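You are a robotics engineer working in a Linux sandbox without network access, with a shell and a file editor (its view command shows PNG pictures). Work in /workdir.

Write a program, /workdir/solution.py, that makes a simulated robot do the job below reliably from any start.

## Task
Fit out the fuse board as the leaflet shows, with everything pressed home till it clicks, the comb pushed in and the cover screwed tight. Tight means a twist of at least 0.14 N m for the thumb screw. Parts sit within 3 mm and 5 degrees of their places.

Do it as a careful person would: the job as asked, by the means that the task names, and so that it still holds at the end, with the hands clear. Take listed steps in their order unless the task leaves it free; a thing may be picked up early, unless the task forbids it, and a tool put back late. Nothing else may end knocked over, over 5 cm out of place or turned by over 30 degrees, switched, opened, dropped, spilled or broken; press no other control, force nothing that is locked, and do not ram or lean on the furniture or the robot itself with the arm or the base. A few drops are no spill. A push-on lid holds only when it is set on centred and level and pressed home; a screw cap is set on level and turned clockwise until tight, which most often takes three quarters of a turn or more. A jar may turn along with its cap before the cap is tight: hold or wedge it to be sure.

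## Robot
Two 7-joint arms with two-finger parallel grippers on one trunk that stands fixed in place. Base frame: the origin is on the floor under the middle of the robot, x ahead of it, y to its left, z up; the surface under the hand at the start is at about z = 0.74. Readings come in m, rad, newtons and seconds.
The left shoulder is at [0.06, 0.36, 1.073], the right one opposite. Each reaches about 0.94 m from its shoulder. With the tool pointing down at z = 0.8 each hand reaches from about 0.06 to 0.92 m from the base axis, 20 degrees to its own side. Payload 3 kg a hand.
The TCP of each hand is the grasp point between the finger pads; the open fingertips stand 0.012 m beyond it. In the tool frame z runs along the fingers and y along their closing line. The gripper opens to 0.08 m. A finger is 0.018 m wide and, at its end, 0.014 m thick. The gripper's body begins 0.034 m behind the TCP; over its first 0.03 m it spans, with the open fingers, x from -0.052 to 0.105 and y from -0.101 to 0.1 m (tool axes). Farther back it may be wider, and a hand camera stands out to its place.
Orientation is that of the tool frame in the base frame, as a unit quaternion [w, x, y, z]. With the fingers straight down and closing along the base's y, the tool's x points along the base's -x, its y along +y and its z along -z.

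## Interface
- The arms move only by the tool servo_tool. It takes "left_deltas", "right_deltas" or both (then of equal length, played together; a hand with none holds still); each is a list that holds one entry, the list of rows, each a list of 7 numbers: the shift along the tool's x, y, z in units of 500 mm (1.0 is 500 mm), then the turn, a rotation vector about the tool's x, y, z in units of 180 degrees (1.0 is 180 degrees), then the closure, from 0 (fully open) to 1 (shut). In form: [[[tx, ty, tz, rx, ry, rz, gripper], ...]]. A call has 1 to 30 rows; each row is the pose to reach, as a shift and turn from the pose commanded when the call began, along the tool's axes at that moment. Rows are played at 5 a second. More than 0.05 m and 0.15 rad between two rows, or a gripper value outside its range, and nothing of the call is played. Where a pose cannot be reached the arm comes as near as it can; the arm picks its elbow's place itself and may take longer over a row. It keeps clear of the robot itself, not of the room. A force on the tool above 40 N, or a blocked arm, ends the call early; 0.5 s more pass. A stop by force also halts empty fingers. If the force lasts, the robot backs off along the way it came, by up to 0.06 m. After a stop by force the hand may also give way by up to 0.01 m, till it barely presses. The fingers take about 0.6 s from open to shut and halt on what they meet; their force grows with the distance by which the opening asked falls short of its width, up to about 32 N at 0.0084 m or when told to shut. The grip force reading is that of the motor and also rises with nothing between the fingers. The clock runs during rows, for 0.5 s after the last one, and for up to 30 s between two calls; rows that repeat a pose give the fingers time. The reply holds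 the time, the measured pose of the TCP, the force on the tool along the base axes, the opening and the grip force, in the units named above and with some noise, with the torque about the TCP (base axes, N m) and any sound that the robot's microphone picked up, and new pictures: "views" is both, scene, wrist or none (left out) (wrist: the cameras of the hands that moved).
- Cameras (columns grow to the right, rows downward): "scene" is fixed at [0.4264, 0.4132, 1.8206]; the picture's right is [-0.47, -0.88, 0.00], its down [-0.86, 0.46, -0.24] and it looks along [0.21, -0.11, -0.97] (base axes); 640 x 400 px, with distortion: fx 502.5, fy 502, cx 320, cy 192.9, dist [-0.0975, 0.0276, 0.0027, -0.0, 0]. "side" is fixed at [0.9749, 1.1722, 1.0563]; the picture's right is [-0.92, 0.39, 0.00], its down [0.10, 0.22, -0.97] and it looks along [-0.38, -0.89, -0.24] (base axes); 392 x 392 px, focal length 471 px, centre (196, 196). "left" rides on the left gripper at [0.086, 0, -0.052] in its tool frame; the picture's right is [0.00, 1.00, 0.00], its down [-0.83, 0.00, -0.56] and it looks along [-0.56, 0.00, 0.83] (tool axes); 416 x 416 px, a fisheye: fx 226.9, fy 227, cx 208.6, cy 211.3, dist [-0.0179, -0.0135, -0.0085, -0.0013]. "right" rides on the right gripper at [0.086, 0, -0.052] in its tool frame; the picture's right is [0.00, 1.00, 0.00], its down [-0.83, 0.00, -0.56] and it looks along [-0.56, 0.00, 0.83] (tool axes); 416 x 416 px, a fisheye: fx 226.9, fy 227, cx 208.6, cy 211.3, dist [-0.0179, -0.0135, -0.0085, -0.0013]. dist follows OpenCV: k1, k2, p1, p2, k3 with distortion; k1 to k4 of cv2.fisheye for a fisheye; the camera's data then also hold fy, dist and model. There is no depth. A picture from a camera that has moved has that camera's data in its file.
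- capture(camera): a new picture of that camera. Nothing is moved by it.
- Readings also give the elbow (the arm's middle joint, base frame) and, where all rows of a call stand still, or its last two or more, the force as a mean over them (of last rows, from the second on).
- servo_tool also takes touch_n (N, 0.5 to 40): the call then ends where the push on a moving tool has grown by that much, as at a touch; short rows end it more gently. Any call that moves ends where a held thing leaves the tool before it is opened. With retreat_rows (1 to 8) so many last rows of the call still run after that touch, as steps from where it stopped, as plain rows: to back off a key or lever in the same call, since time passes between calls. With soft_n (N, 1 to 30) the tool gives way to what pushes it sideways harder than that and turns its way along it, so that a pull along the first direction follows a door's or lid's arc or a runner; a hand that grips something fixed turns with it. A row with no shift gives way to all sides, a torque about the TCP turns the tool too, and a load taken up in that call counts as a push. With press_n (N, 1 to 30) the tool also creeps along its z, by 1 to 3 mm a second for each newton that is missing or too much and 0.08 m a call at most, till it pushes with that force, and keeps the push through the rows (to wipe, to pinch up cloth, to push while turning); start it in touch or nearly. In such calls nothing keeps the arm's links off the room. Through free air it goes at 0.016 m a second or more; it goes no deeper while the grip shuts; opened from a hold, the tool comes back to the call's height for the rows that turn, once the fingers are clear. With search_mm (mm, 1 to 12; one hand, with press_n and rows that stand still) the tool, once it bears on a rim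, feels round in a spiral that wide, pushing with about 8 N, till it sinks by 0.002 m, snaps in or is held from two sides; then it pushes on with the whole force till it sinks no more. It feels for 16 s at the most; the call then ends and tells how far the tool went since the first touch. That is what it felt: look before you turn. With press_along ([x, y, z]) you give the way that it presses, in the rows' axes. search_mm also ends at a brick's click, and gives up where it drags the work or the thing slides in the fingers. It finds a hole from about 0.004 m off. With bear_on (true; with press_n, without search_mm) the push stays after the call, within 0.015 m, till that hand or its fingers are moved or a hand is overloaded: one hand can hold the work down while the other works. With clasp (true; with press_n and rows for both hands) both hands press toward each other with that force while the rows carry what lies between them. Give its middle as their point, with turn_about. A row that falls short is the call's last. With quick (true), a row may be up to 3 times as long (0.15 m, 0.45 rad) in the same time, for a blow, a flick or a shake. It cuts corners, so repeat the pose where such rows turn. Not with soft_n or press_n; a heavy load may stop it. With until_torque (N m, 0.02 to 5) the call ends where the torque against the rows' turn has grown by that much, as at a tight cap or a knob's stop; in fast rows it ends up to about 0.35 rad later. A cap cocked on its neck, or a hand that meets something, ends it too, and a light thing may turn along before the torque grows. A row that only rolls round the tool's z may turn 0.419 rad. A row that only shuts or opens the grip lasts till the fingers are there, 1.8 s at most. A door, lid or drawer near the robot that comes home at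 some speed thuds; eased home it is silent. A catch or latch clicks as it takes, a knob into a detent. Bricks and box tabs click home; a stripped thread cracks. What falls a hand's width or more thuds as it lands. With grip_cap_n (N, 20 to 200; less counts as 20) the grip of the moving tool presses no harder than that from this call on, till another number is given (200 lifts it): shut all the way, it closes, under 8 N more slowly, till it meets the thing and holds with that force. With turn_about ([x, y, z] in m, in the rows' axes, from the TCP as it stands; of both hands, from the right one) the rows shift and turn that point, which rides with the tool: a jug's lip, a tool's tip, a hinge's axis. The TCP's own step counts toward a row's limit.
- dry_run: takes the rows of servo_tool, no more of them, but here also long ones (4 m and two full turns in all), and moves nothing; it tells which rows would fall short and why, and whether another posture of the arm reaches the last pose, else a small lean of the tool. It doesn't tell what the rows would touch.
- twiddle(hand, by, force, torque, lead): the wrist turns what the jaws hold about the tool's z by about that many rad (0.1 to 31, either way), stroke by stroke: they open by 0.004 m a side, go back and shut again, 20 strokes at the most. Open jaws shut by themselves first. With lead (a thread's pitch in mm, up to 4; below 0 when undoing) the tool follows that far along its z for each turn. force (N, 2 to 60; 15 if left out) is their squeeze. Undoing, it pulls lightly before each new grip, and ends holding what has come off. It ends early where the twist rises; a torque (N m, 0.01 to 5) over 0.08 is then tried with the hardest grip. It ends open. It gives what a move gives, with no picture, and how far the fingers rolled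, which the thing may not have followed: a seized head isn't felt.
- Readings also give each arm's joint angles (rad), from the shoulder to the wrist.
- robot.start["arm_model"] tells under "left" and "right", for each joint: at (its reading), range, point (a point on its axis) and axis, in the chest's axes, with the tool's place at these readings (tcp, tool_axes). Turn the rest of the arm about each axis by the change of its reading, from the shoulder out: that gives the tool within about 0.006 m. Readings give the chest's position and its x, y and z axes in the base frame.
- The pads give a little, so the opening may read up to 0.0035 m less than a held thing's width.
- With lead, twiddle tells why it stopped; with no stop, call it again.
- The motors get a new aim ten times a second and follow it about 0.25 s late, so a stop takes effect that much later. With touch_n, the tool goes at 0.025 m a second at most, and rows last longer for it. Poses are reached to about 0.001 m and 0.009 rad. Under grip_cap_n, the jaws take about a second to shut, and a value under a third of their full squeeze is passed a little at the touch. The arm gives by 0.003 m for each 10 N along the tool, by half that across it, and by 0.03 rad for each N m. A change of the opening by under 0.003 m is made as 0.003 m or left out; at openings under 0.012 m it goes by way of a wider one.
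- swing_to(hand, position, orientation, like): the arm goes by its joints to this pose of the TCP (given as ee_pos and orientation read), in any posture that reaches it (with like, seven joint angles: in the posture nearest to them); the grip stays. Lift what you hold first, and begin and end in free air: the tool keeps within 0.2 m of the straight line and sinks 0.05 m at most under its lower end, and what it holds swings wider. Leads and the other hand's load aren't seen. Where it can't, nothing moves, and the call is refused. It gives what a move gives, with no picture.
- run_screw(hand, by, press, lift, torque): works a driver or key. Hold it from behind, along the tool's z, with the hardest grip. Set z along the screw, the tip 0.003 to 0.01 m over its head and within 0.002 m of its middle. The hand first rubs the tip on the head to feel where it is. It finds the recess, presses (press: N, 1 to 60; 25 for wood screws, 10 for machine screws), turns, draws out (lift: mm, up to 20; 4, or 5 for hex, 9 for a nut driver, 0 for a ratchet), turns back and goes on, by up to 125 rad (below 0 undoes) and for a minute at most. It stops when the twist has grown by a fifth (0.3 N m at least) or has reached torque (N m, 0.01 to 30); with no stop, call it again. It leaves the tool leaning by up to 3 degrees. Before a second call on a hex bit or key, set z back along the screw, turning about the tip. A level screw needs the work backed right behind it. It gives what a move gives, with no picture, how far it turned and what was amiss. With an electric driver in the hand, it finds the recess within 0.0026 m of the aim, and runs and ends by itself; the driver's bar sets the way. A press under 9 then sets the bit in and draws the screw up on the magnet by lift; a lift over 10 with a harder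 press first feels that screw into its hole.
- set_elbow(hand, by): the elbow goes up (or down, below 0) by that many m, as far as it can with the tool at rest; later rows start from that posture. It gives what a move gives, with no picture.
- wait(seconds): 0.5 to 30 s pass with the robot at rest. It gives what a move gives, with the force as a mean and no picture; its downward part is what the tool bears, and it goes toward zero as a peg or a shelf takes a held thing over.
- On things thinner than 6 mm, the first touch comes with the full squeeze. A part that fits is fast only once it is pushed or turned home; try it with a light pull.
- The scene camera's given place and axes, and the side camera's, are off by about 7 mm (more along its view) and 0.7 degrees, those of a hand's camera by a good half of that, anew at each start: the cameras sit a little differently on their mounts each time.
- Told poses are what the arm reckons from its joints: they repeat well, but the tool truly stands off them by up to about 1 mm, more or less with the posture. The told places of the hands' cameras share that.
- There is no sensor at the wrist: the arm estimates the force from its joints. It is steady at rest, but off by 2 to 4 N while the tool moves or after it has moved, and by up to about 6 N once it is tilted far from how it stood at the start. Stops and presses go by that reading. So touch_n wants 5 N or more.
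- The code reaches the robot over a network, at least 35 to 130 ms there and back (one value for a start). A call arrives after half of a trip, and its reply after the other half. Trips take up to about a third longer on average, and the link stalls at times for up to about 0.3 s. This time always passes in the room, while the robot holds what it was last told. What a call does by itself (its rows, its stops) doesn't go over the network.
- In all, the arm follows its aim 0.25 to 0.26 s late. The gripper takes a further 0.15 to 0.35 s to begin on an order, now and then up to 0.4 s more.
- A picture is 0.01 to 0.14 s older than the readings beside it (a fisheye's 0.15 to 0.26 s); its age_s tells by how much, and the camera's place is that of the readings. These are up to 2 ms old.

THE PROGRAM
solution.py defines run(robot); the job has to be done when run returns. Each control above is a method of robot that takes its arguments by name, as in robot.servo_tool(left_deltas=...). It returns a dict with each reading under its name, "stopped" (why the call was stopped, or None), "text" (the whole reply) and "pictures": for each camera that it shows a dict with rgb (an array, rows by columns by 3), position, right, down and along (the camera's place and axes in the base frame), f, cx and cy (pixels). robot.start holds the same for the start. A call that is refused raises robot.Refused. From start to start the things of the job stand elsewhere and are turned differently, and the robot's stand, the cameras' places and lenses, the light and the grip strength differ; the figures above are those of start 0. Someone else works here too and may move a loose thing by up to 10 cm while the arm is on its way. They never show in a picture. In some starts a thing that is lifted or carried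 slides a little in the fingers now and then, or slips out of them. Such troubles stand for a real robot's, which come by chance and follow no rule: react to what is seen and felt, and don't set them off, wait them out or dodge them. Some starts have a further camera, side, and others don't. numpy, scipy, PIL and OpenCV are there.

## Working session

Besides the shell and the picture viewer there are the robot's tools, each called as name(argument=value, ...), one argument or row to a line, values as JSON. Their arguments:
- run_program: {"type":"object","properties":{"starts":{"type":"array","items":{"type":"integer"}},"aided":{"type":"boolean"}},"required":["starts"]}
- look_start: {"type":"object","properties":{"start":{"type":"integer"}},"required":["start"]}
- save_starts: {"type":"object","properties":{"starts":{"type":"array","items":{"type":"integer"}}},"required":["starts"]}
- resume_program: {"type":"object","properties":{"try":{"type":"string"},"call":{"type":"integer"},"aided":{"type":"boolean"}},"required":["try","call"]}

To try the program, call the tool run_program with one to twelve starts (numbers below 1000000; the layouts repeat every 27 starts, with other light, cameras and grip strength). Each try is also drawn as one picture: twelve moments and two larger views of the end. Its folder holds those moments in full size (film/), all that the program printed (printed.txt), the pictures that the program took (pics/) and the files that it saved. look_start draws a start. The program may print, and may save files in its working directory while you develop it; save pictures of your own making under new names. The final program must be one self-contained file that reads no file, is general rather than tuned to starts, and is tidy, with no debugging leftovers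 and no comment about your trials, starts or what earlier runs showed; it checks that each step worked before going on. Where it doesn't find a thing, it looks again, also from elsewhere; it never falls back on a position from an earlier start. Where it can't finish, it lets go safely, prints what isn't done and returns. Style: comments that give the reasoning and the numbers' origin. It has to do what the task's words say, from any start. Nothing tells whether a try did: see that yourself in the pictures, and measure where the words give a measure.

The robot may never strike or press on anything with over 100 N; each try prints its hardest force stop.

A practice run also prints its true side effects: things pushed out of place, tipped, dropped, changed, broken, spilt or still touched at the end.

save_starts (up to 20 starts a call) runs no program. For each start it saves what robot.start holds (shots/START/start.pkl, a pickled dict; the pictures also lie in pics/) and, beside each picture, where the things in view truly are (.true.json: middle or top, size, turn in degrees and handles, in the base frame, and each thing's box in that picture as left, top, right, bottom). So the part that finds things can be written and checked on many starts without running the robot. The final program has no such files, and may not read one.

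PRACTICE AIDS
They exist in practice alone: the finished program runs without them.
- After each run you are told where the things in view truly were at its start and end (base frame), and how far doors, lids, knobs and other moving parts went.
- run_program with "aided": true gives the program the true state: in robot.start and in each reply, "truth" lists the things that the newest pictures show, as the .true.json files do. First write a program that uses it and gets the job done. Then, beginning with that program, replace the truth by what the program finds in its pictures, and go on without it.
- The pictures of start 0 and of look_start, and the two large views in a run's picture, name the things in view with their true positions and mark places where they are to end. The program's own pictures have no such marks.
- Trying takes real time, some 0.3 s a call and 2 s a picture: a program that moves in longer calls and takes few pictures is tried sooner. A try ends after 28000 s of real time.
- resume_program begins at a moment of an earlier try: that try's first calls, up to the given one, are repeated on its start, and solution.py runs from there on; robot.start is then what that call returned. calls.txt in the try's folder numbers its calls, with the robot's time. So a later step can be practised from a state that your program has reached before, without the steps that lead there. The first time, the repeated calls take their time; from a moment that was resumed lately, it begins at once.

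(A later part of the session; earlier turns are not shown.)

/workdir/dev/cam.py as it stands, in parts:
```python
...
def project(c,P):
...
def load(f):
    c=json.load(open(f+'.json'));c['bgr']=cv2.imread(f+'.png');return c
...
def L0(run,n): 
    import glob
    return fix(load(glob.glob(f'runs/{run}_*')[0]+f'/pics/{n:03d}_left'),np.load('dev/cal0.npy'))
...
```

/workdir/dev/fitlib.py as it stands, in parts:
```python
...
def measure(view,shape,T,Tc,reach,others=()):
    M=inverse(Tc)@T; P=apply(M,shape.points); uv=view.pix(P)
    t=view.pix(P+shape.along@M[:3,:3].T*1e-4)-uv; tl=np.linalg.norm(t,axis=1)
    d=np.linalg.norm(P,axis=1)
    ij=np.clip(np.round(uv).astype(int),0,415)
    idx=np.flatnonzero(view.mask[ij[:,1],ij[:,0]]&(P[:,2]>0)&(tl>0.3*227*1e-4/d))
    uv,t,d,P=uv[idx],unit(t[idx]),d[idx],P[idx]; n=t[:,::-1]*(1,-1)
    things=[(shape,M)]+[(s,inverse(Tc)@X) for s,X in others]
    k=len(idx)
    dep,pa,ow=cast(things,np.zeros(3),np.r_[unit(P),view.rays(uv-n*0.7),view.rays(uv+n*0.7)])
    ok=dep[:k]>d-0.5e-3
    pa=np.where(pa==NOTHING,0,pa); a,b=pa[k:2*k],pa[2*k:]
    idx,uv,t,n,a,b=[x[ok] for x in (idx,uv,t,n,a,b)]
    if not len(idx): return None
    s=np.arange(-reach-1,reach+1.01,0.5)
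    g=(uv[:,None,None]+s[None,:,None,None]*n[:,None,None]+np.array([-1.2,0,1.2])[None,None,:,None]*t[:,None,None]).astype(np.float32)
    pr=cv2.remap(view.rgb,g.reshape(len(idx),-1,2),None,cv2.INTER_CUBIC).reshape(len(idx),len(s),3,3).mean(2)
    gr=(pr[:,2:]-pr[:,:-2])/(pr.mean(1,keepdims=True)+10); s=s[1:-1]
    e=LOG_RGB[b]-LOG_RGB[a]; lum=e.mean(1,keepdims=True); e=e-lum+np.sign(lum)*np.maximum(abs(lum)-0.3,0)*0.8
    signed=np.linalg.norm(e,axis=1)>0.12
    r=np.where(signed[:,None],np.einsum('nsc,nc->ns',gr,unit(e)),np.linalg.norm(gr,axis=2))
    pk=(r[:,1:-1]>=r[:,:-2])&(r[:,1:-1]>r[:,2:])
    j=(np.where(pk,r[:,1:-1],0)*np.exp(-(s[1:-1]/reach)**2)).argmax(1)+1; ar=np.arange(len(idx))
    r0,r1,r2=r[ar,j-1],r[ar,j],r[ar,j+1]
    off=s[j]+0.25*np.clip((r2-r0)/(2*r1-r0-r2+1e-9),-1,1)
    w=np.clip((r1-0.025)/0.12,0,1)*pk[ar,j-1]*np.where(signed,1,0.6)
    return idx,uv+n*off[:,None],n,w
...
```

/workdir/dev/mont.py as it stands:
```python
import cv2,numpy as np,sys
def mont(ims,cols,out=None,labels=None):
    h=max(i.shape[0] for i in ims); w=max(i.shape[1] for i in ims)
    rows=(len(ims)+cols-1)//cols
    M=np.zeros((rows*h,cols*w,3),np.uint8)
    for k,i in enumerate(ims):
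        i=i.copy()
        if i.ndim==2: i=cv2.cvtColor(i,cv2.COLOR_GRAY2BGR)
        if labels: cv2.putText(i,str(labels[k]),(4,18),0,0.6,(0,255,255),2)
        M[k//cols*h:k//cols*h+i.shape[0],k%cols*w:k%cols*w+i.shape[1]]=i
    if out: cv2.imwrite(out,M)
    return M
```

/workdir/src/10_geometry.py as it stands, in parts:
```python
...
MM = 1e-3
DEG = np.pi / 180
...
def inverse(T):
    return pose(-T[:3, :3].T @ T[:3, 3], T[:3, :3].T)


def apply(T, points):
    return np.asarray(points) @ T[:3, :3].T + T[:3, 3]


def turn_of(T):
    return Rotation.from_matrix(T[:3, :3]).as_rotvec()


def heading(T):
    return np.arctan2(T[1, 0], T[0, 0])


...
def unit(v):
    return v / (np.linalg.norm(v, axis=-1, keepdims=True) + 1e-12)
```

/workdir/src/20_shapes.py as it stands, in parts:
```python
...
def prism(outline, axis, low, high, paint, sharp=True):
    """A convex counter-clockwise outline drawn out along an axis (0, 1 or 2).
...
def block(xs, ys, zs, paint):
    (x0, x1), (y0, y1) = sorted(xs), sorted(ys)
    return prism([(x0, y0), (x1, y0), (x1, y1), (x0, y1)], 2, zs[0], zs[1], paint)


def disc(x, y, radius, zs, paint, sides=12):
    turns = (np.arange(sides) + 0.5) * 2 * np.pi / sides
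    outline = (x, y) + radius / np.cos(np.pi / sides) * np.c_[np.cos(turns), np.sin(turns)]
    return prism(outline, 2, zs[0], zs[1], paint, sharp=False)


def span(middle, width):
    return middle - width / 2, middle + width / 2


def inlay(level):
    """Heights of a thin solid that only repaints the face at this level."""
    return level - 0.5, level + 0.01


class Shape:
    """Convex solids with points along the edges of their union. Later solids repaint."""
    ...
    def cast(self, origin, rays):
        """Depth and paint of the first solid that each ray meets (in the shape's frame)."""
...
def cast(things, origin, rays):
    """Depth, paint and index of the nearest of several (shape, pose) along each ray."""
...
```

```bash
cd /workdir; python3 -c "
import sys,pickle,cv2,numpy as np; sys.path.insert(0,'dev')
from mont import mont
d=pickle.load(open('runs/013_start3/data.pkl','rb'))
mont([v['pic']['rgb'][::-1,::-1,::-1][50:].copy() for v in d['views']],5,'/tmp/a.png',[str(i)+v['tag'] for i,v in enumerate(d['views'])])
"
```

```text
(no output)
```

View /tmp/a.png

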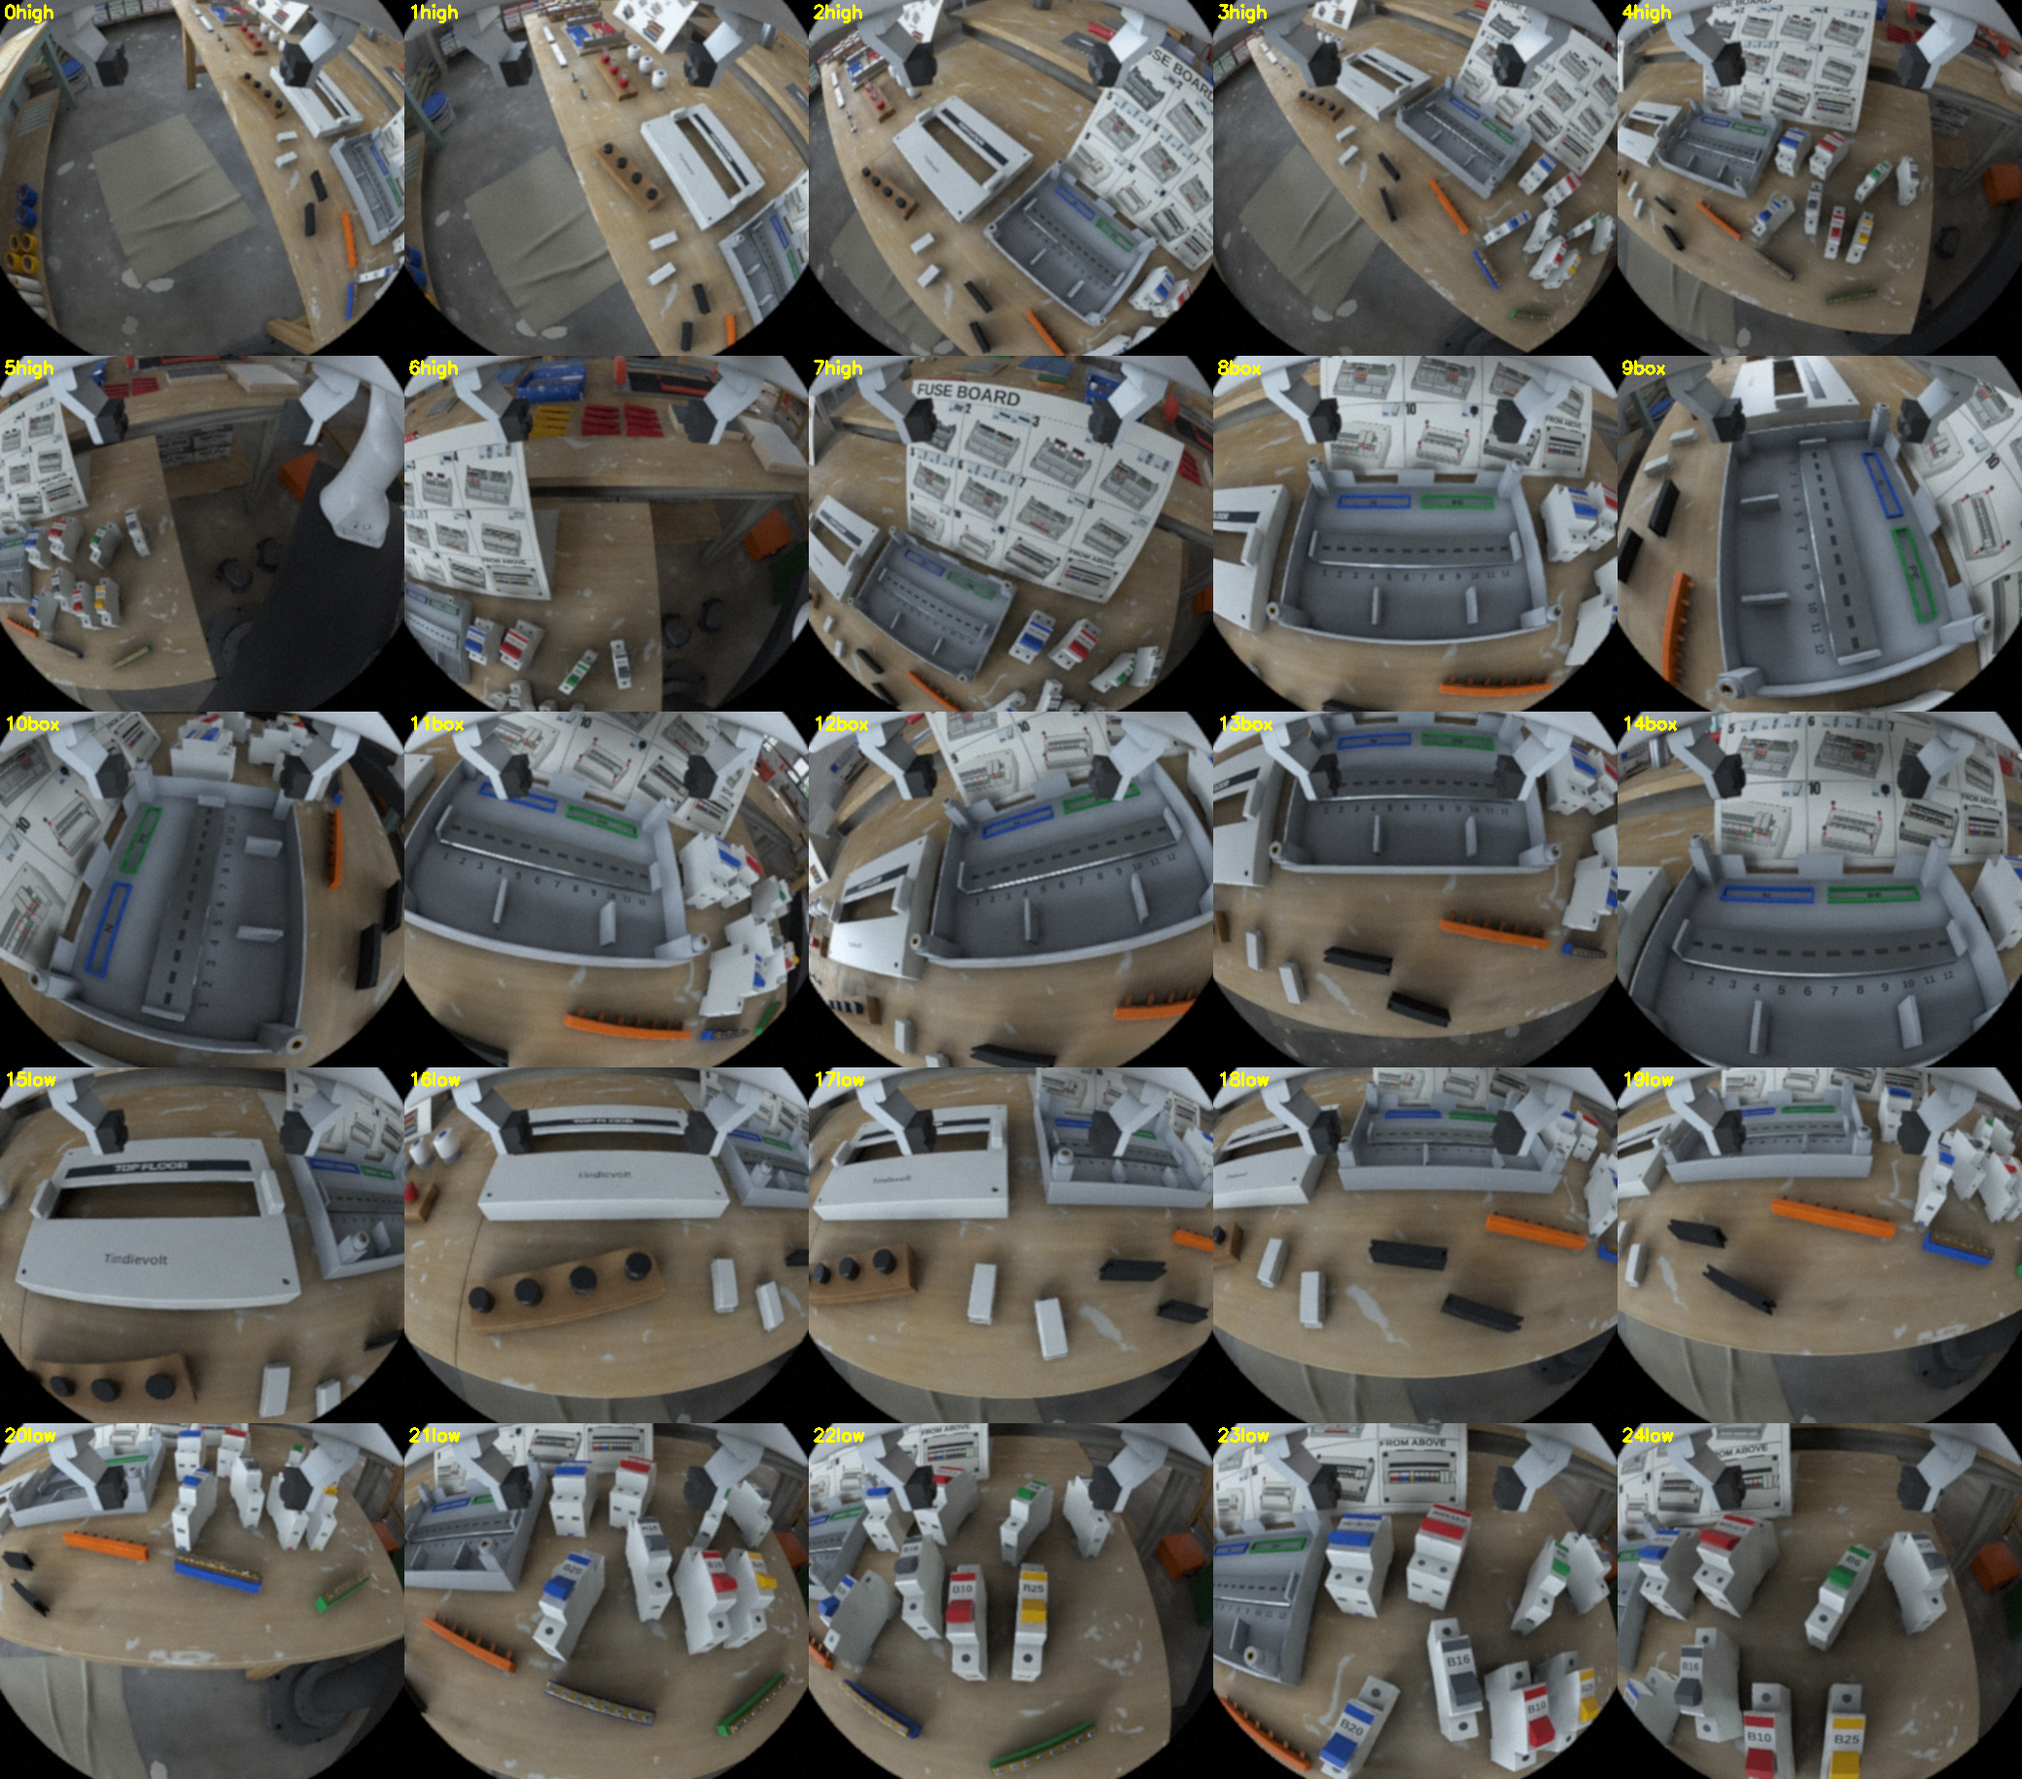

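```bash
cd /workdir; cat dev/leaf2.py | head -40; cat dev/mont.py; python3 -c "
import sys,pickle,cv2,numpy as np; sys.path.insert(0,'dev')
from mont import mont
import cam
ims=[]
for n in (58,64,69,74,79,84,89,94,99,33,38,43,132,137,109,113,118,122):
    c=cam.L0('006',n)
    P={58:(.5836,.4057,.753),84:(.6703,.4864,.748),33:(.5178,.316,.748),132:(.3796,.2691,.752),109:(.8219,.6293,.765)}
    k=max(x for x in P if x<=n)
    uv=cam.project(c,P[k]);h=int(.05*227/np.linalg.norm(np.array(P[k])-c['position']))
    im=cv2.getRectSubPix(c['bgr'],(2*h,2*h),tuple(map(float,uv)))[::-1,::-1]
    im=(255*(im/255.)**(.5 if k in(58,109) else 1)).astype(np.uint8)
    ims.append(cv2.resize(im,(330,330),interpolation=cv2.INTER_CUBIC))
mont(ims,6,'/tmp/a.png')
"
```

```text
import sys,glob; sys.path.insert(0,'dev')
from cam import *; from mont import *
o=np.array([0.931,0.281,0.745]); ex=np.array([-0.29,-0.3103,0]);ex/=np.linalg.norm(ex)
back=np.array([-ex[1],ex[0],0]); a=np.radians(28)
ey=back*np.sin(a)+np.array([0,0,np.cos(a)])
ims=[]
for s in range(40):
    c=load(f'shots/{s}/pics/000_scene')
    ims.append(plane(c,o+ex*0.37+ey*0.045,ex,ey,(-.09,.09),(-.06,.06),0.0006))
mont(ims,6,'/tmp/m0.png',list(range(40)))
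import cv2,numpy as np,sys
def mont(ims,cols,out=None,labels=None):
    h=max(i.shape[0] for i in ims); w=max(i.shape[1] for i in ims)
    rows=(len(ims)+cols-1)//cols
    M=np.zeros((rows*h,cols*w,3),np.uint8)
    for k,i in enumerate(ims):
        i=i.copy()
        if i.ndim==2: i=cv2.cvtColor(i,cv2.COLOR_GRAY2BGR)
        if labels: cv2.putText(i,str(labels[k]),(4,18),0,0.6,(0,255,255),2)
        M[k//cols*h:k//cols*h+i.shape[0],k%cols*w:k%cols*w+i.shape[1]]=i
    if out: cv2.imwrite(out,M)
    return M
```

View /tmp/a.png

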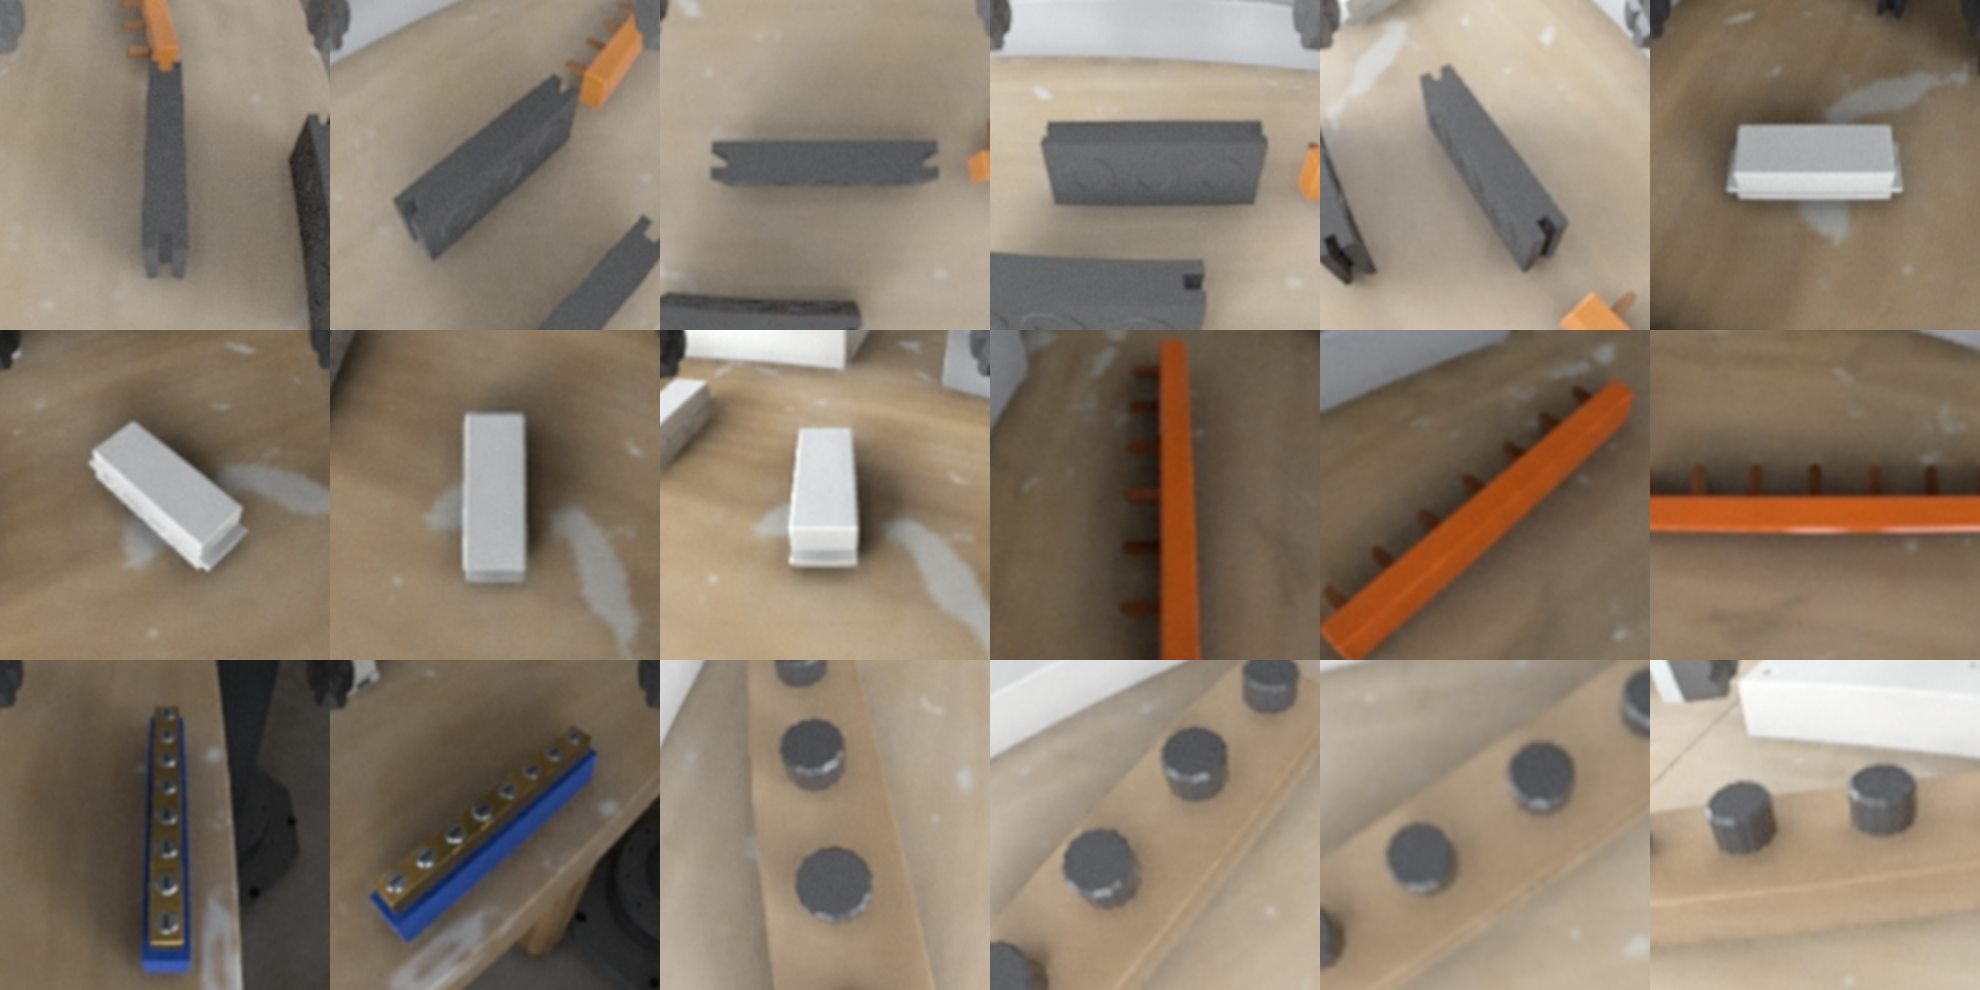

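```bash
cd /workdir; cat > src/30_parts.py <<'EOF'


# --------------------------------------------------------------------------------------
# The kit. Sizes are in millimetres and come from fitting these solids to close pictures.
# Each part's origin is the middle of its foot. The box has x along its rail, y to its back.
# --------------------------------------------------------------------------------------

PITCH = 17.8  # of the ways on the rail
CORNERS = [(-118, -83), (118, 83), (118, -83), (-118, 83)]  # screw posts, crosswise
SIDES = (-1, 1)


def way(number):
    return (number - 6.5) * PITCH


def box_shape():
    solids = [block((-130, 130), (-95, 95), (0, 4), "case"),
              block((-130, 130), (-95, -92), (0, 33.5), "case"),
              block((-130, 130), (92, 95), (0, 8.5), "case"),
              block((-22.3, 22.3), (92, 95), (0, 33.5), "case"),
              block((-107.4, 107.4), (-17.7, 17.7), (1, 11.3), "steel")]
    for side, colour in zip(SIDES, ("blue", "green")):
        solids += [block((side * 130, side * 127), (-95, 95), (0, 33.5), "case"),
                   block((side * 77.7, side * 130), (92, 95), (0, 33.5), "case"),
                   block((side * 107.4, side * 112), (-15, 15), (0.1, 23.2), "case")]
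        for end in SIDES:
            x = side * 52
            solids += [block(span(x, 92.8), (66 + end * 10.1, 66 + end * 6), (1, 7), colour),
                       block((x + end * 46.4, x + end * 42.5), span(66, 20.2), (1, 7), colour)]
    for x, y in CORNERS:
        solids += [block(span(x, 16.4), span(y, 16.4), (0.1, 54), "case"),
                   disc(x, y, 7.1, (1, 62), "case"), disc(x, y, 3.2, inlay(62), "brass", 8)]
    solids += [block(span(way(k), 9.8), span(0, 4.7), inlay(11.3), "black") for k in range(1, 13)]
    solids += [block(span(x, 4.2), (-78, -43.3), (1, 25.4), "case") for x in (-35.7, 53.4)]
    return Shape(solids, 4)


def breaker_shape(colour, ways):
    width = ways * PITCH - 0.35
    toggle = [(-14.6, 67.4), (0.8, 67.4), (-9.9, 75.3), (-16.7, 75.3)]
    solids = [block(span(0, width), (-41, 41), (5.5, 49.3), "white"),
              block(span(0, width), (-22.4, 22.4), (49.3, 67.4), "white"),
              prism(toggle, 0, *span(0, width - 4.5), colour),
              block(span(0, width - 2.3), (14.3, 20.2), inlay(67.4), colour)]
    for end in SIDES:
        solids.append(block(span(0, width), (end * 17.9, end * 41), (0, 5.5), "white"))
        for x in (np.arange(ways) - (ways - 1) / 2) * PITCH:
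            solids += [disc(x, end * 32, 2.7, inlay(49.3), "grey", 8),
                       block(span(x, 9), (end * 40.5, end * 41.01), (24.6, 31.2), "grey")]
    return Shape(solids, 2.5)


def bar_shape(colour):
    return Shape([block(span(0, 85), span(0, 12), (0, 15), colour),
                  block(span(0, 80.3), span(0, 8.2), (1, 22.5), "brass")], 2)


def plate_shape():
    return Shape([block(span(0, 55), span(0, 5), (0, 25.5), "black")]
                 + [block(span(0, 64), (s * 1.85, s * 5.5), (0, 25.5), "black") for s in SIDES], 2)


def comb_shape():
    return Shape([block(span(0, 123.5), (-10.1, -2.4), (0, 16), "orange")]
                 + [block(span(k * PITCH, 3.6), (-9, 9.5), (6.7, 9.3), "copper") for k in range(-3, 4)], 2)


def plug_shape():
    return Shape([block(span(0, 17.1), span(0, 44.5), (0, 17), "white"),
                  block(span(0, 17.1), span(0, 51.6), (5, 7), "white")], 1.5)


def cover_shape():
    solids = []
    for s in SIDES:
        solids += [block((-130, 130), (s * 22.6, s * 95), (28, 31), "white"),
                   block((s * 107.2, s * 130), (-95, 95), (28, 31), "white"),
                   block((s * 127, s * 130), (-95, 95), (0, 31), "white"),
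                   block((-130, 130), (s * 92, s * 95), (0, 31), "white"),
                   block((s * 113, s * 124.7), (-21, 21), (31, 47), "white")]
    solids += [disc(x, y, 2.6, inlay(31), "black", 8) for x, y in CORNERS]
    return Shape(solids + [block(span(0, 213.6), (35.3, 52.5), inlay(31), "black")], 4)


def screw_shape():
    return Shape([disc(0, 0, 2, (0, 21), "steel", 8), disc(0, 0, 9.8, (20, 31.2), "black", 16)], 1.5)


def rack_shape():
    return Shape([block(span(0, 164), span(0, 44), (0, 20.6), "block")])


def leaflet_shape():
    """A board of 424 x 300 mm that leans back by 28 degrees, with the room for its prop."""
    back, top = 300 * np.sin(28 * DEG), 300 * np.cos(28 * DEG)
    return Shape([prism([(0, 0), (4, 0), (back + 4, top), (back, top + 2)], 0, -212, 212, "white")], 8)


def hand_shape(opening):
    """The gripper in its tool frame: the task's figures, and the other camera's view of it."""
    half = opening / MM / 2
    solids = [block((-32, 32), (-103, 103), (-126, -34), "white"),
              block((-53, -30), (-18, 18), (-86, -40), "black"),
              block((30, 70), (-18, 18), (-96, -60), "black"),
              disc(0, 0, 48, (-260, -100), "white")]
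    for side in SIDES:
        finger = [(half, -36), (half + 26.5, -36), (half + 26.5, -20), (half + 14.5, 12), (half, 12)]
        outline = [(side * y, z) for y, z in finger][::side]
        solids.append(prism(outline, 0, -9.5, 9.5, "black"))
    return Shape(solids, 4)
EOF
cat > src/40_camera.py <<'EOF'


# --------------------------------------------------------------------------------------
# The hand camera.
# --------------------------------------------------------------------------------------

class Camera:
    """The fisheye lens, and what is learnt about the camera's seat and its colour cast."""

    def __init__(self, picture):
        self.focal = np.array([picture["f"], picture["fy"]])
        self.centre = np.array([picture["cx"], picture["cy"]])
        self.size = picture["rgb"].shape[0]
        # The lens law as a table; it is only trusted out to 62 degrees from the axis.
        self.angles = np.linspace(0, 62 * DEG, 400)
        self.radii = self.angles * (1 + sum(k * self.angles ** (2 * i + 2)
                                            for i, k in enumerate(picture["dist"])))
        self.error = np.eye(4)
        self.gain = np.ones(3, np.float32)
        self.masks = {}

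    def pixels(self, points):
        """Pixels of points in the camera's frame; far outside the picture for unseen ones."""
        sideways = np.hypot(points[..., 0], points[..., 1]) + 1e-12
        radius = np.interp(np.arctan2(sideways, points[..., 2]), self.angles, self.radii, right=9)
        return self.centre + self.focal * points[..., :2] * (radius / sideways)[..., None]

    def rays(self, pixels):
        flat = (pixels - self.centre) / self.focal
        radius = np.hypot(flat[..., :1], flat[..., 1:]) + 1e-12
        angle = np.interp(radius, self.radii, self.angles)
        return np.concatenate([flat / radius * np.sin(angle), np.cos(angle)], -1)


class View:
    """One picture of the hand camera."""

    def __init__(self, camera, picture, tool, opening):
        self.camera, self.tool, self.opening = camera, tool, opening
        self.rgb = np.asarray(picture["rgb"], np.float32)
        u, _, v = np.linalg.svd(np.transpose([picture["right"], picture["down"], picture["along"]]))
        self.told = pose(picture["position"], u @ v)
        self.reach = None

    @property
    def pose(self):
        return self.told @ self.camera.error

    def sight(self):
        """How far each pixel sees before it meets the hand; 0 outside the lens's circle."""
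        camera = self.camera
        key = round(self.opening / MM), camera.error.round(4).tobytes()
        if key not in camera.masks:
            grid = np.dstack(np.meshgrid(*[np.arange(0, camera.size, 2) + 0.5] * 2)).reshape(-1, 2)
            hand = hand_shape(self.opening), inverse(self.pose) @ self.tool
            depth = cast([hand], np.zeros(3), camera.rays(grid))[0]
            depth[np.linalg.norm(grid - camera.centre, axis=1) > 0.535 * camera.size] = 0
            depth = depth.reshape(camera.size // 2, -1).astype(np.float32).repeat(2, 0).repeat(2, 1)
            camera.masks[key] = np.pad(cv2.erode(depth, np.ones((5, 5)))[3:-3, 3:-3], 3)
        return camera.masks[key]

    def find(self, points):
        """Pixels and distances of points in the camera's frame, and which ones are in sight."""
        pixels = self.camera.pixels(points)
        whole = np.clip(pixels + 0.5, 0, self.camera.size - 1).astype(int)
        distance = np.linalg.norm(points, axis=-1)
        return pixels, distance, self.sight()[whole[..., 1], whole[..., 0]] > distance


def sample(image, pixels):
    flat = pixels.reshape(len(pixels), -1, 2).astype(np.float32)
    return cv2.remap(image, flat, None, cv2.INTER_LINEAR).reshape(*pixels.shape[:-1], -1)


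# --------------------------------------------------------------------------------------
# Fitting a shape's edges to pictures.
# --------------------------------------------------------------------------------------

class Edges:
    """The edge points of a shape that one picture should show, with their expected contrast."""

    def __init__(self, view, shape, T, others):
        self.view = view
        to_camera = inverse(view.pose)
        points = apply(to_camera @ T, shape.points)
        pixels, distance, seen = view.find(points)
        step = shape.along @ (to_camera @ T)[:3, :3].T * distance[:, None] * 1e-3
        along = view.camera.pixels(points + step) - pixels
        # Edges that point at the camera have no usable direction in the picture.
        keep = np.flatnonzero(seen & (np.linalg.norm(along, axis=1) > 0.3e-3 * view.camera.focal[0]))
        along = unit(along[keep])
        across = along[:, ::-1] * (1, -1)
        rays = view.camera.rays(pixels[keep] + across * np.array([0, -0.7, 0.7])[:, None, None])
        things = [(s, to_camera @ X) for s, X in [(shape, T), *others]]
        depth, paint, _ = (a.reshape(3, -1) for a in cast(things, np.zeros(3), rays.reshape(-1, 3)))
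        shown = depth[0] > distance[keep] - 0.5 * MM
        paint = np.where(paint == NOTHING, PAINT["wood"], paint)[:, shown]
        self.points = shape.points[keep[shown]]
        self.along, self.across = along[shown], across[shown]
        # Shading changes brightness by a third or so, hence only more than that is expected.
        contrast = LOG_RGB[paint[2]] - LOG_RGB[paint[1]]
        contrast -= np.clip(contrast.mean(1, keepdims=True), -0.3, 0.3)
        self.signed = np.linalg.norm(contrast, axis=1) > 0.12
        self.contrast = unit(contrast)

    def measure(self, T, reach):
        """Per point: the offset in pixels to the picture's edge, that edge's weight, and how
        the offset changes with a shift of the point in the base frame."""
        view = self.view
        camera_pose = view.pose
        points = apply(inverse(camera_pose) @ T, self.points)
        pixels = view.camera.pixels(points)
        steps = np.arange(-reach - 1, reach + 1.01, 0.5)
        strip = (pixels[:, None, None] + steps[:, None, None] * self.across[:, None, None]
                 + np.array([-1.2, 0, 1.2])[:, None] * self.along[:, None, None])
        profile = sample(view.rgb, strip).mean(2)
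        slope = (profile[:, 2:] - profile[:, :-2]) / (profile.mean(1, keepdims=True) + 10)
        response = np.where(self.signed[:, None], np.einsum("nsc,nc->ns", slope, self.contrast),
                            0.6 * np.linalg.norm(slope, axis=2))
        before, middle, after = response[:, :-2], response[:, 1:-1], response[:, 2:]
        peaks = np.where((middle >= before) & (middle > after), middle, 0)
        steps = steps[2:-2]
        best = np.arange(len(peaks)), (peaks * np.exp(-(steps / reach) ** 2)).argmax(1)
        bend = 2 * middle[best] - before[best] - after[best] + 1e-9
        offset = steps[best[1]] + 0.25 * np.clip((after[best] - before[best]) / bend, -1, 1)
        weight = np.clip((peaks[best] - 0.02) / 0.1, 0, 1)
        moved = view.camera.pixels(points[:, None] + 1e-5 * camera_pose[:3, :3]) - pixels[:, None]
        return offset, weight, np.einsum("nkc,nc->nk", moved, self.across) / 1e-5


def twist_rows(points, gradient, frame):
    """Change of each offset with a small shift and turn of the points in the given frame."""
    gradient = gradient @ frame[:3, :3]
    return np.c_[gradient, np.cross(apply(inverse(frame), points), gradient)]


def robust(offset, weight, reach):
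    """Weights for least squares: edges are good to about 0.8 px, and stray ones fade out."""
    return weight / (1 + (offset / (0.3 * reach)) ** 2) / 0.8 ** 2


# How far a pose may move in a fit (x, y, z in m, then turns in rad).
LYING = (0.02, 0.02, 1e-5, 1e-5, 1e-5, 0.3)
LOOSE = (0.02, 0.02, 0.02, 0.3, 0.3, 0.3)


def fit(shape, T, views, others=(), slack=LYING, frame=None, reaches=(4, 3, 2, 1.5, 1.5)):
    """The pose near T that lays the shape's edges on those of the pictures.

    `slack` holds in `frame`: the base's axes at the shape's middle, unless one is given.
    """
    frame = pose(apply(T, shape.middle)) if frame is None else frame
    prior = np.diag(1 / np.square(slack))
    start, change = T, np.zeros(6)
    for round_, reach in enumerate(reaches):
        if round_ % 2 == 0:
            edges = [e for e in (Edges(v, shape, T, others) for v in views) if len(e.points)]
        normal, pull = prior.copy(), -prior @ change
        for e in edges:
            offset, weight, gradient = e.measure(T, reach)
            rows = twist_rows(apply(T, e.points), gradient, frame)
            weight = robust(offset, weight, reach)
            normal += rows.T @ (rows * weight[:, None])
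            pull += rows.T @ (weight * offset)
        change += np.linalg.solve(normal, pull)
        T = frame @ pose(change[:3], change[3:]) @ inverse(frame) @ start
    return T


def calibrate(camera, shape, T, views, others=()):
    """Finds the camera's true seat together with the pose of a level thing seen from all sides."""
    # The task gives the seat's error as about 4 mm and 0.4 degrees.
    prior = np.diag(1 / np.square([0.02, 0.02, 0.01, 1e-5, 1e-5, 0.1] + [0.004] * 3 + [0.007] * 3))
    for reach in (8, 8, 6, 4, 3, 2, 2, 1.5, 1.5):
        frame = pose(T[:3, 3])
        normal = prior.copy()
        pull = -prior @ np.r_[np.zeros(6), camera.error[:3, 3], turn_of(camera.error)]
        for view in views:
            e = Edges(view, shape, T, others)
            if len(e.points):
                offset, weight, gradient = e.measure(T, reach)
                points = apply(T, e.points)
                rows = np.c_[twist_rows(points, gradient, frame), -twist_rows(points, gradient, view.pose)]
                weight = robust(offset, weight, reach)
                normal += rows.T @ (rows * weight[:, None])
                pull += rows.T @ (weight * offset)
        change = np.linalg.solve(normal, pull)
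        T = frame @ pose(change[:3], change[3:6]) @ inverse(frame) @ T
        camera.error = camera.error @ pose(change[6:9], change[9:])
    return T
EOF
cat > dev/lib.py <<'EOF'
import sys,glob,json,pickle,time
for _f in sorted(glob.glob('/workdir/src/[1-8]*.py')): exec(compile(open(_f).read(),_f,'exec'))
sys.path.insert(0,'/workdir/dev')
from mont import mont
np.set_printoptions(precision=4,suppress=True,linewidth=200)
STARTS=[0,1,2,3,4,5,8,11,13,16,17,21]
def load(s,run='013'):
    d=pickle.load(open(f'/workdir/runs/{run}_start{s}/data.pkl','rb'))
    cam=Camera(d['views'][0]['pic']); V=[]
    for v in d['views']:
        w=View(cam,v['pic'],v['T'],v['open']); w.tag=v['tag']; V.append(w)
    return cam,V,d['truth']
def shape_of(n):
    if 'box' in n: return box_shape()
    if 'cover' in n: return cover_shape()
    if 'comb' in n: return comb_shape()
    if 'plate' in n: return plate_shape()
    if 'plug' in n: return plug_shape()
    if 'bar' in n: return bar_shape(n.split()[0])
    return breaker_shape(n.split()[0],2 if 'switch' in n else 1)
def tpose(t,z=.7402): return pose((*t['centre'][:2],z),(0,0,t['yaw']*DEG))
def draw(view,things,k=2):
    im=cv2.resize(view.rgb[...,::-1].astype(np.uint8),None,fx=k,fy=k,interpolation=cv2.INTER_CUBIC)
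    for i,(s,T) in enumerate(things):
        e=Edges(view,s,T,things[:i]+things[i+1:])
        if not len(e.points): continue
        o,w,_=e.measure(T,2)
        for p,oo,ww in zip(view.camera.pixels(apply(inverse(view.pose)@T,e.points)),o,w):
            cv2.circle(im,tuple(int(x) for x in ((p+.5)*k-.5)*8),5,(0,255,0) if ww>.2 and abs(oo)<1 else (255,0,255),-1,cv2.LINE_AA,3)
    return im[::-1,::-1].copy()
EOF
cat > dev/t1.py <<'EOF'
exec(open('dev/lib.py').read())
out={}
for s in STARTS:
    cam,V,tr=load(s); t0=time.time()
    bx=box_shape(); B=tpose(tr[0])
    B=calibrate(cam,bx,B,[v for v in V if v.tag=='box'])
    print(s,'box',B[:3,3]*1e3,round(heading(B)/DEG,2),tr[0]['centre'],tr[0]['yaw'],'cam',np.round(cam.error[:3,3]*1e3,2),np.round(turn_of(cam.error)*1e3,1),round(time.time()-t0,1))
    th=[(shape_of(t['name']),tpose(t,B[2,3])) for t in tr]; th[0]=(bx,B); E=[]
    for i in range(1,len(th)):
        vs=sorted(V,key=lambda v:np.linalg.norm(apply(v.pose,(0,0,.1))-th[i][1][:3,3]))[:5]
        T=fit(th[i][0],th[i][1],vs,th[:i]+th[i+1:]); D=inverse(th[i][1])@T; E.append([*D[:2,3]*1e3,heading(D)/DEG]); th[i]=(th[i][0],T)
    print('   max dev',np.abs(E).max(0).round(1),'mean',np.abs(E).mean(0).round(2),round(time.time()-t0,1))
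    out[s]=(cam.error,[(t['name'],T) for t,(_,T) in zip(tr,th)])
    if s==3: mont([draw(V[i],th) for i in (4,9,21,23)],2,'/tmp/a.png')
pickle.dump(out,open('dev/fits.pkl','wb'))
EOF
python3 dev/t1.py
```

```text
0 box [681.7482 243.8462 739.8943] -140.33 [0.682, 0.244, 0.771] -140.0 cam [-0.54  2.92 -0.91] [0.1 3.5 6.9] 1.6
   max dev [1.1 0.8 0.7] mean [0.46 0.43 0.22] 2.4
1 box [696.838  218.6795 740.0793] -133.26 [0.697, 0.218, 0.771] -133.0 cam [ 0.51 -1.16 -0.02] [-12.5   1.1   0.5] 1.6
   max dev [0.9 1.3 0.8] mean [0.46 0.39 0.29] 2.4
2 box [701.7128 245.2145 739.8582] -146.77 [0.702, 0.245, 0.771] -147.0 cam [-3.79 -1.29 12.62] [3.9 7.8 8. ] 1.5
   max dev [1.2 1.7 1.1] mean [0.42 0.52 0.28] 2.4
3 box [728.1571 247.5941 740.3147] -135.07 [0.728, 0.247, 0.771] -135.0 cam [ 1.17 -0.62 -2.13] [ 2.3  2.7 -1.3] 1.6
   max dev [0.7 1.2 0.7] mean [0.38 0.52 0.29] 2.5
4 box [707.1074 225.957  739.712 ] -137.0 [0.707, 0.226, 0.771] -137.0 cam [-1.28  2.49 -2.05] [-8.3  2.5  1. ] 1.5
   max dev [0.7 1.  0.5] mean [0.26 0.38 0.26] 2.4
5 box [694.071  239.9661 741.7713] -133.84 [0.694, 0.239, 0.771] -134.0 cam [-0.79  3.51 -0.74] [-7.7  1.6  0.8] 1.5
   max dev [1.3 1.5 0.6] mean [0.72 0.47 0.23] 2.3
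8 box [683.9955 269.624  740.4584] -134.6 [0.684, 0.27, 0.771] -134.0 cam [-3.24 -1.36  8.08] [ 0.4 -0.9  4.9] 1.5
   max dev [1.4 1.4 0.8] mean [0.6  0.53 0.22] 2.5
11 box [700.4938 266.9863 741.1565] -132.7 [0.702, 0.266, 0.771] -133.0 cam [-3.43  1.2  -0.74] [-1.5  6.3 -2.1] 1.5
   max dev [1.2 1.7 0.6] mean [0.52 1.09 0.24] 2.4
13 box [673.7601 249.7055 739.7011] -133.14 [0.674, 0.249, 0.771] -133.0 cam [-4.6  -1.94  0.48] [-6.5 -3.4 -1.3] 1.6
   max dev [0.7 0.9 0.6] mean [0.31 0.3  0.27] 2.5
16 box [689.3839 265.1059 740.38  ] -135.51 [0.69, 0.265, 0.771] -135.0 cam [0.7  1.63 8.9 ] [-8.5  1.5  2.2] 1.6
   max dev [1.  1.  0.7] mean [0.32 0.55 0.25] 2.5
17 box [707.1401 241.2264 739.9492] -123.65 [0.707, 0.241, 0.771] -124.0 cam [-1.39  3.75  1.31] [0.6 4.8 9.4] 1.6
   max dev [1.6 1.  0.6] mean [0.34 0.24 0.25] 2.4
21 box [714.7495 217.5001 740.6593] -136.72 [0.715, 0.217, 0.771] -137.0 cam [-0.35  4.07 -5.36] [-3.4  3.3 -5.2] 1.6
   max dev [1.  0.9 0.6] mean [0.5  0.34 0.22] 2.5
```

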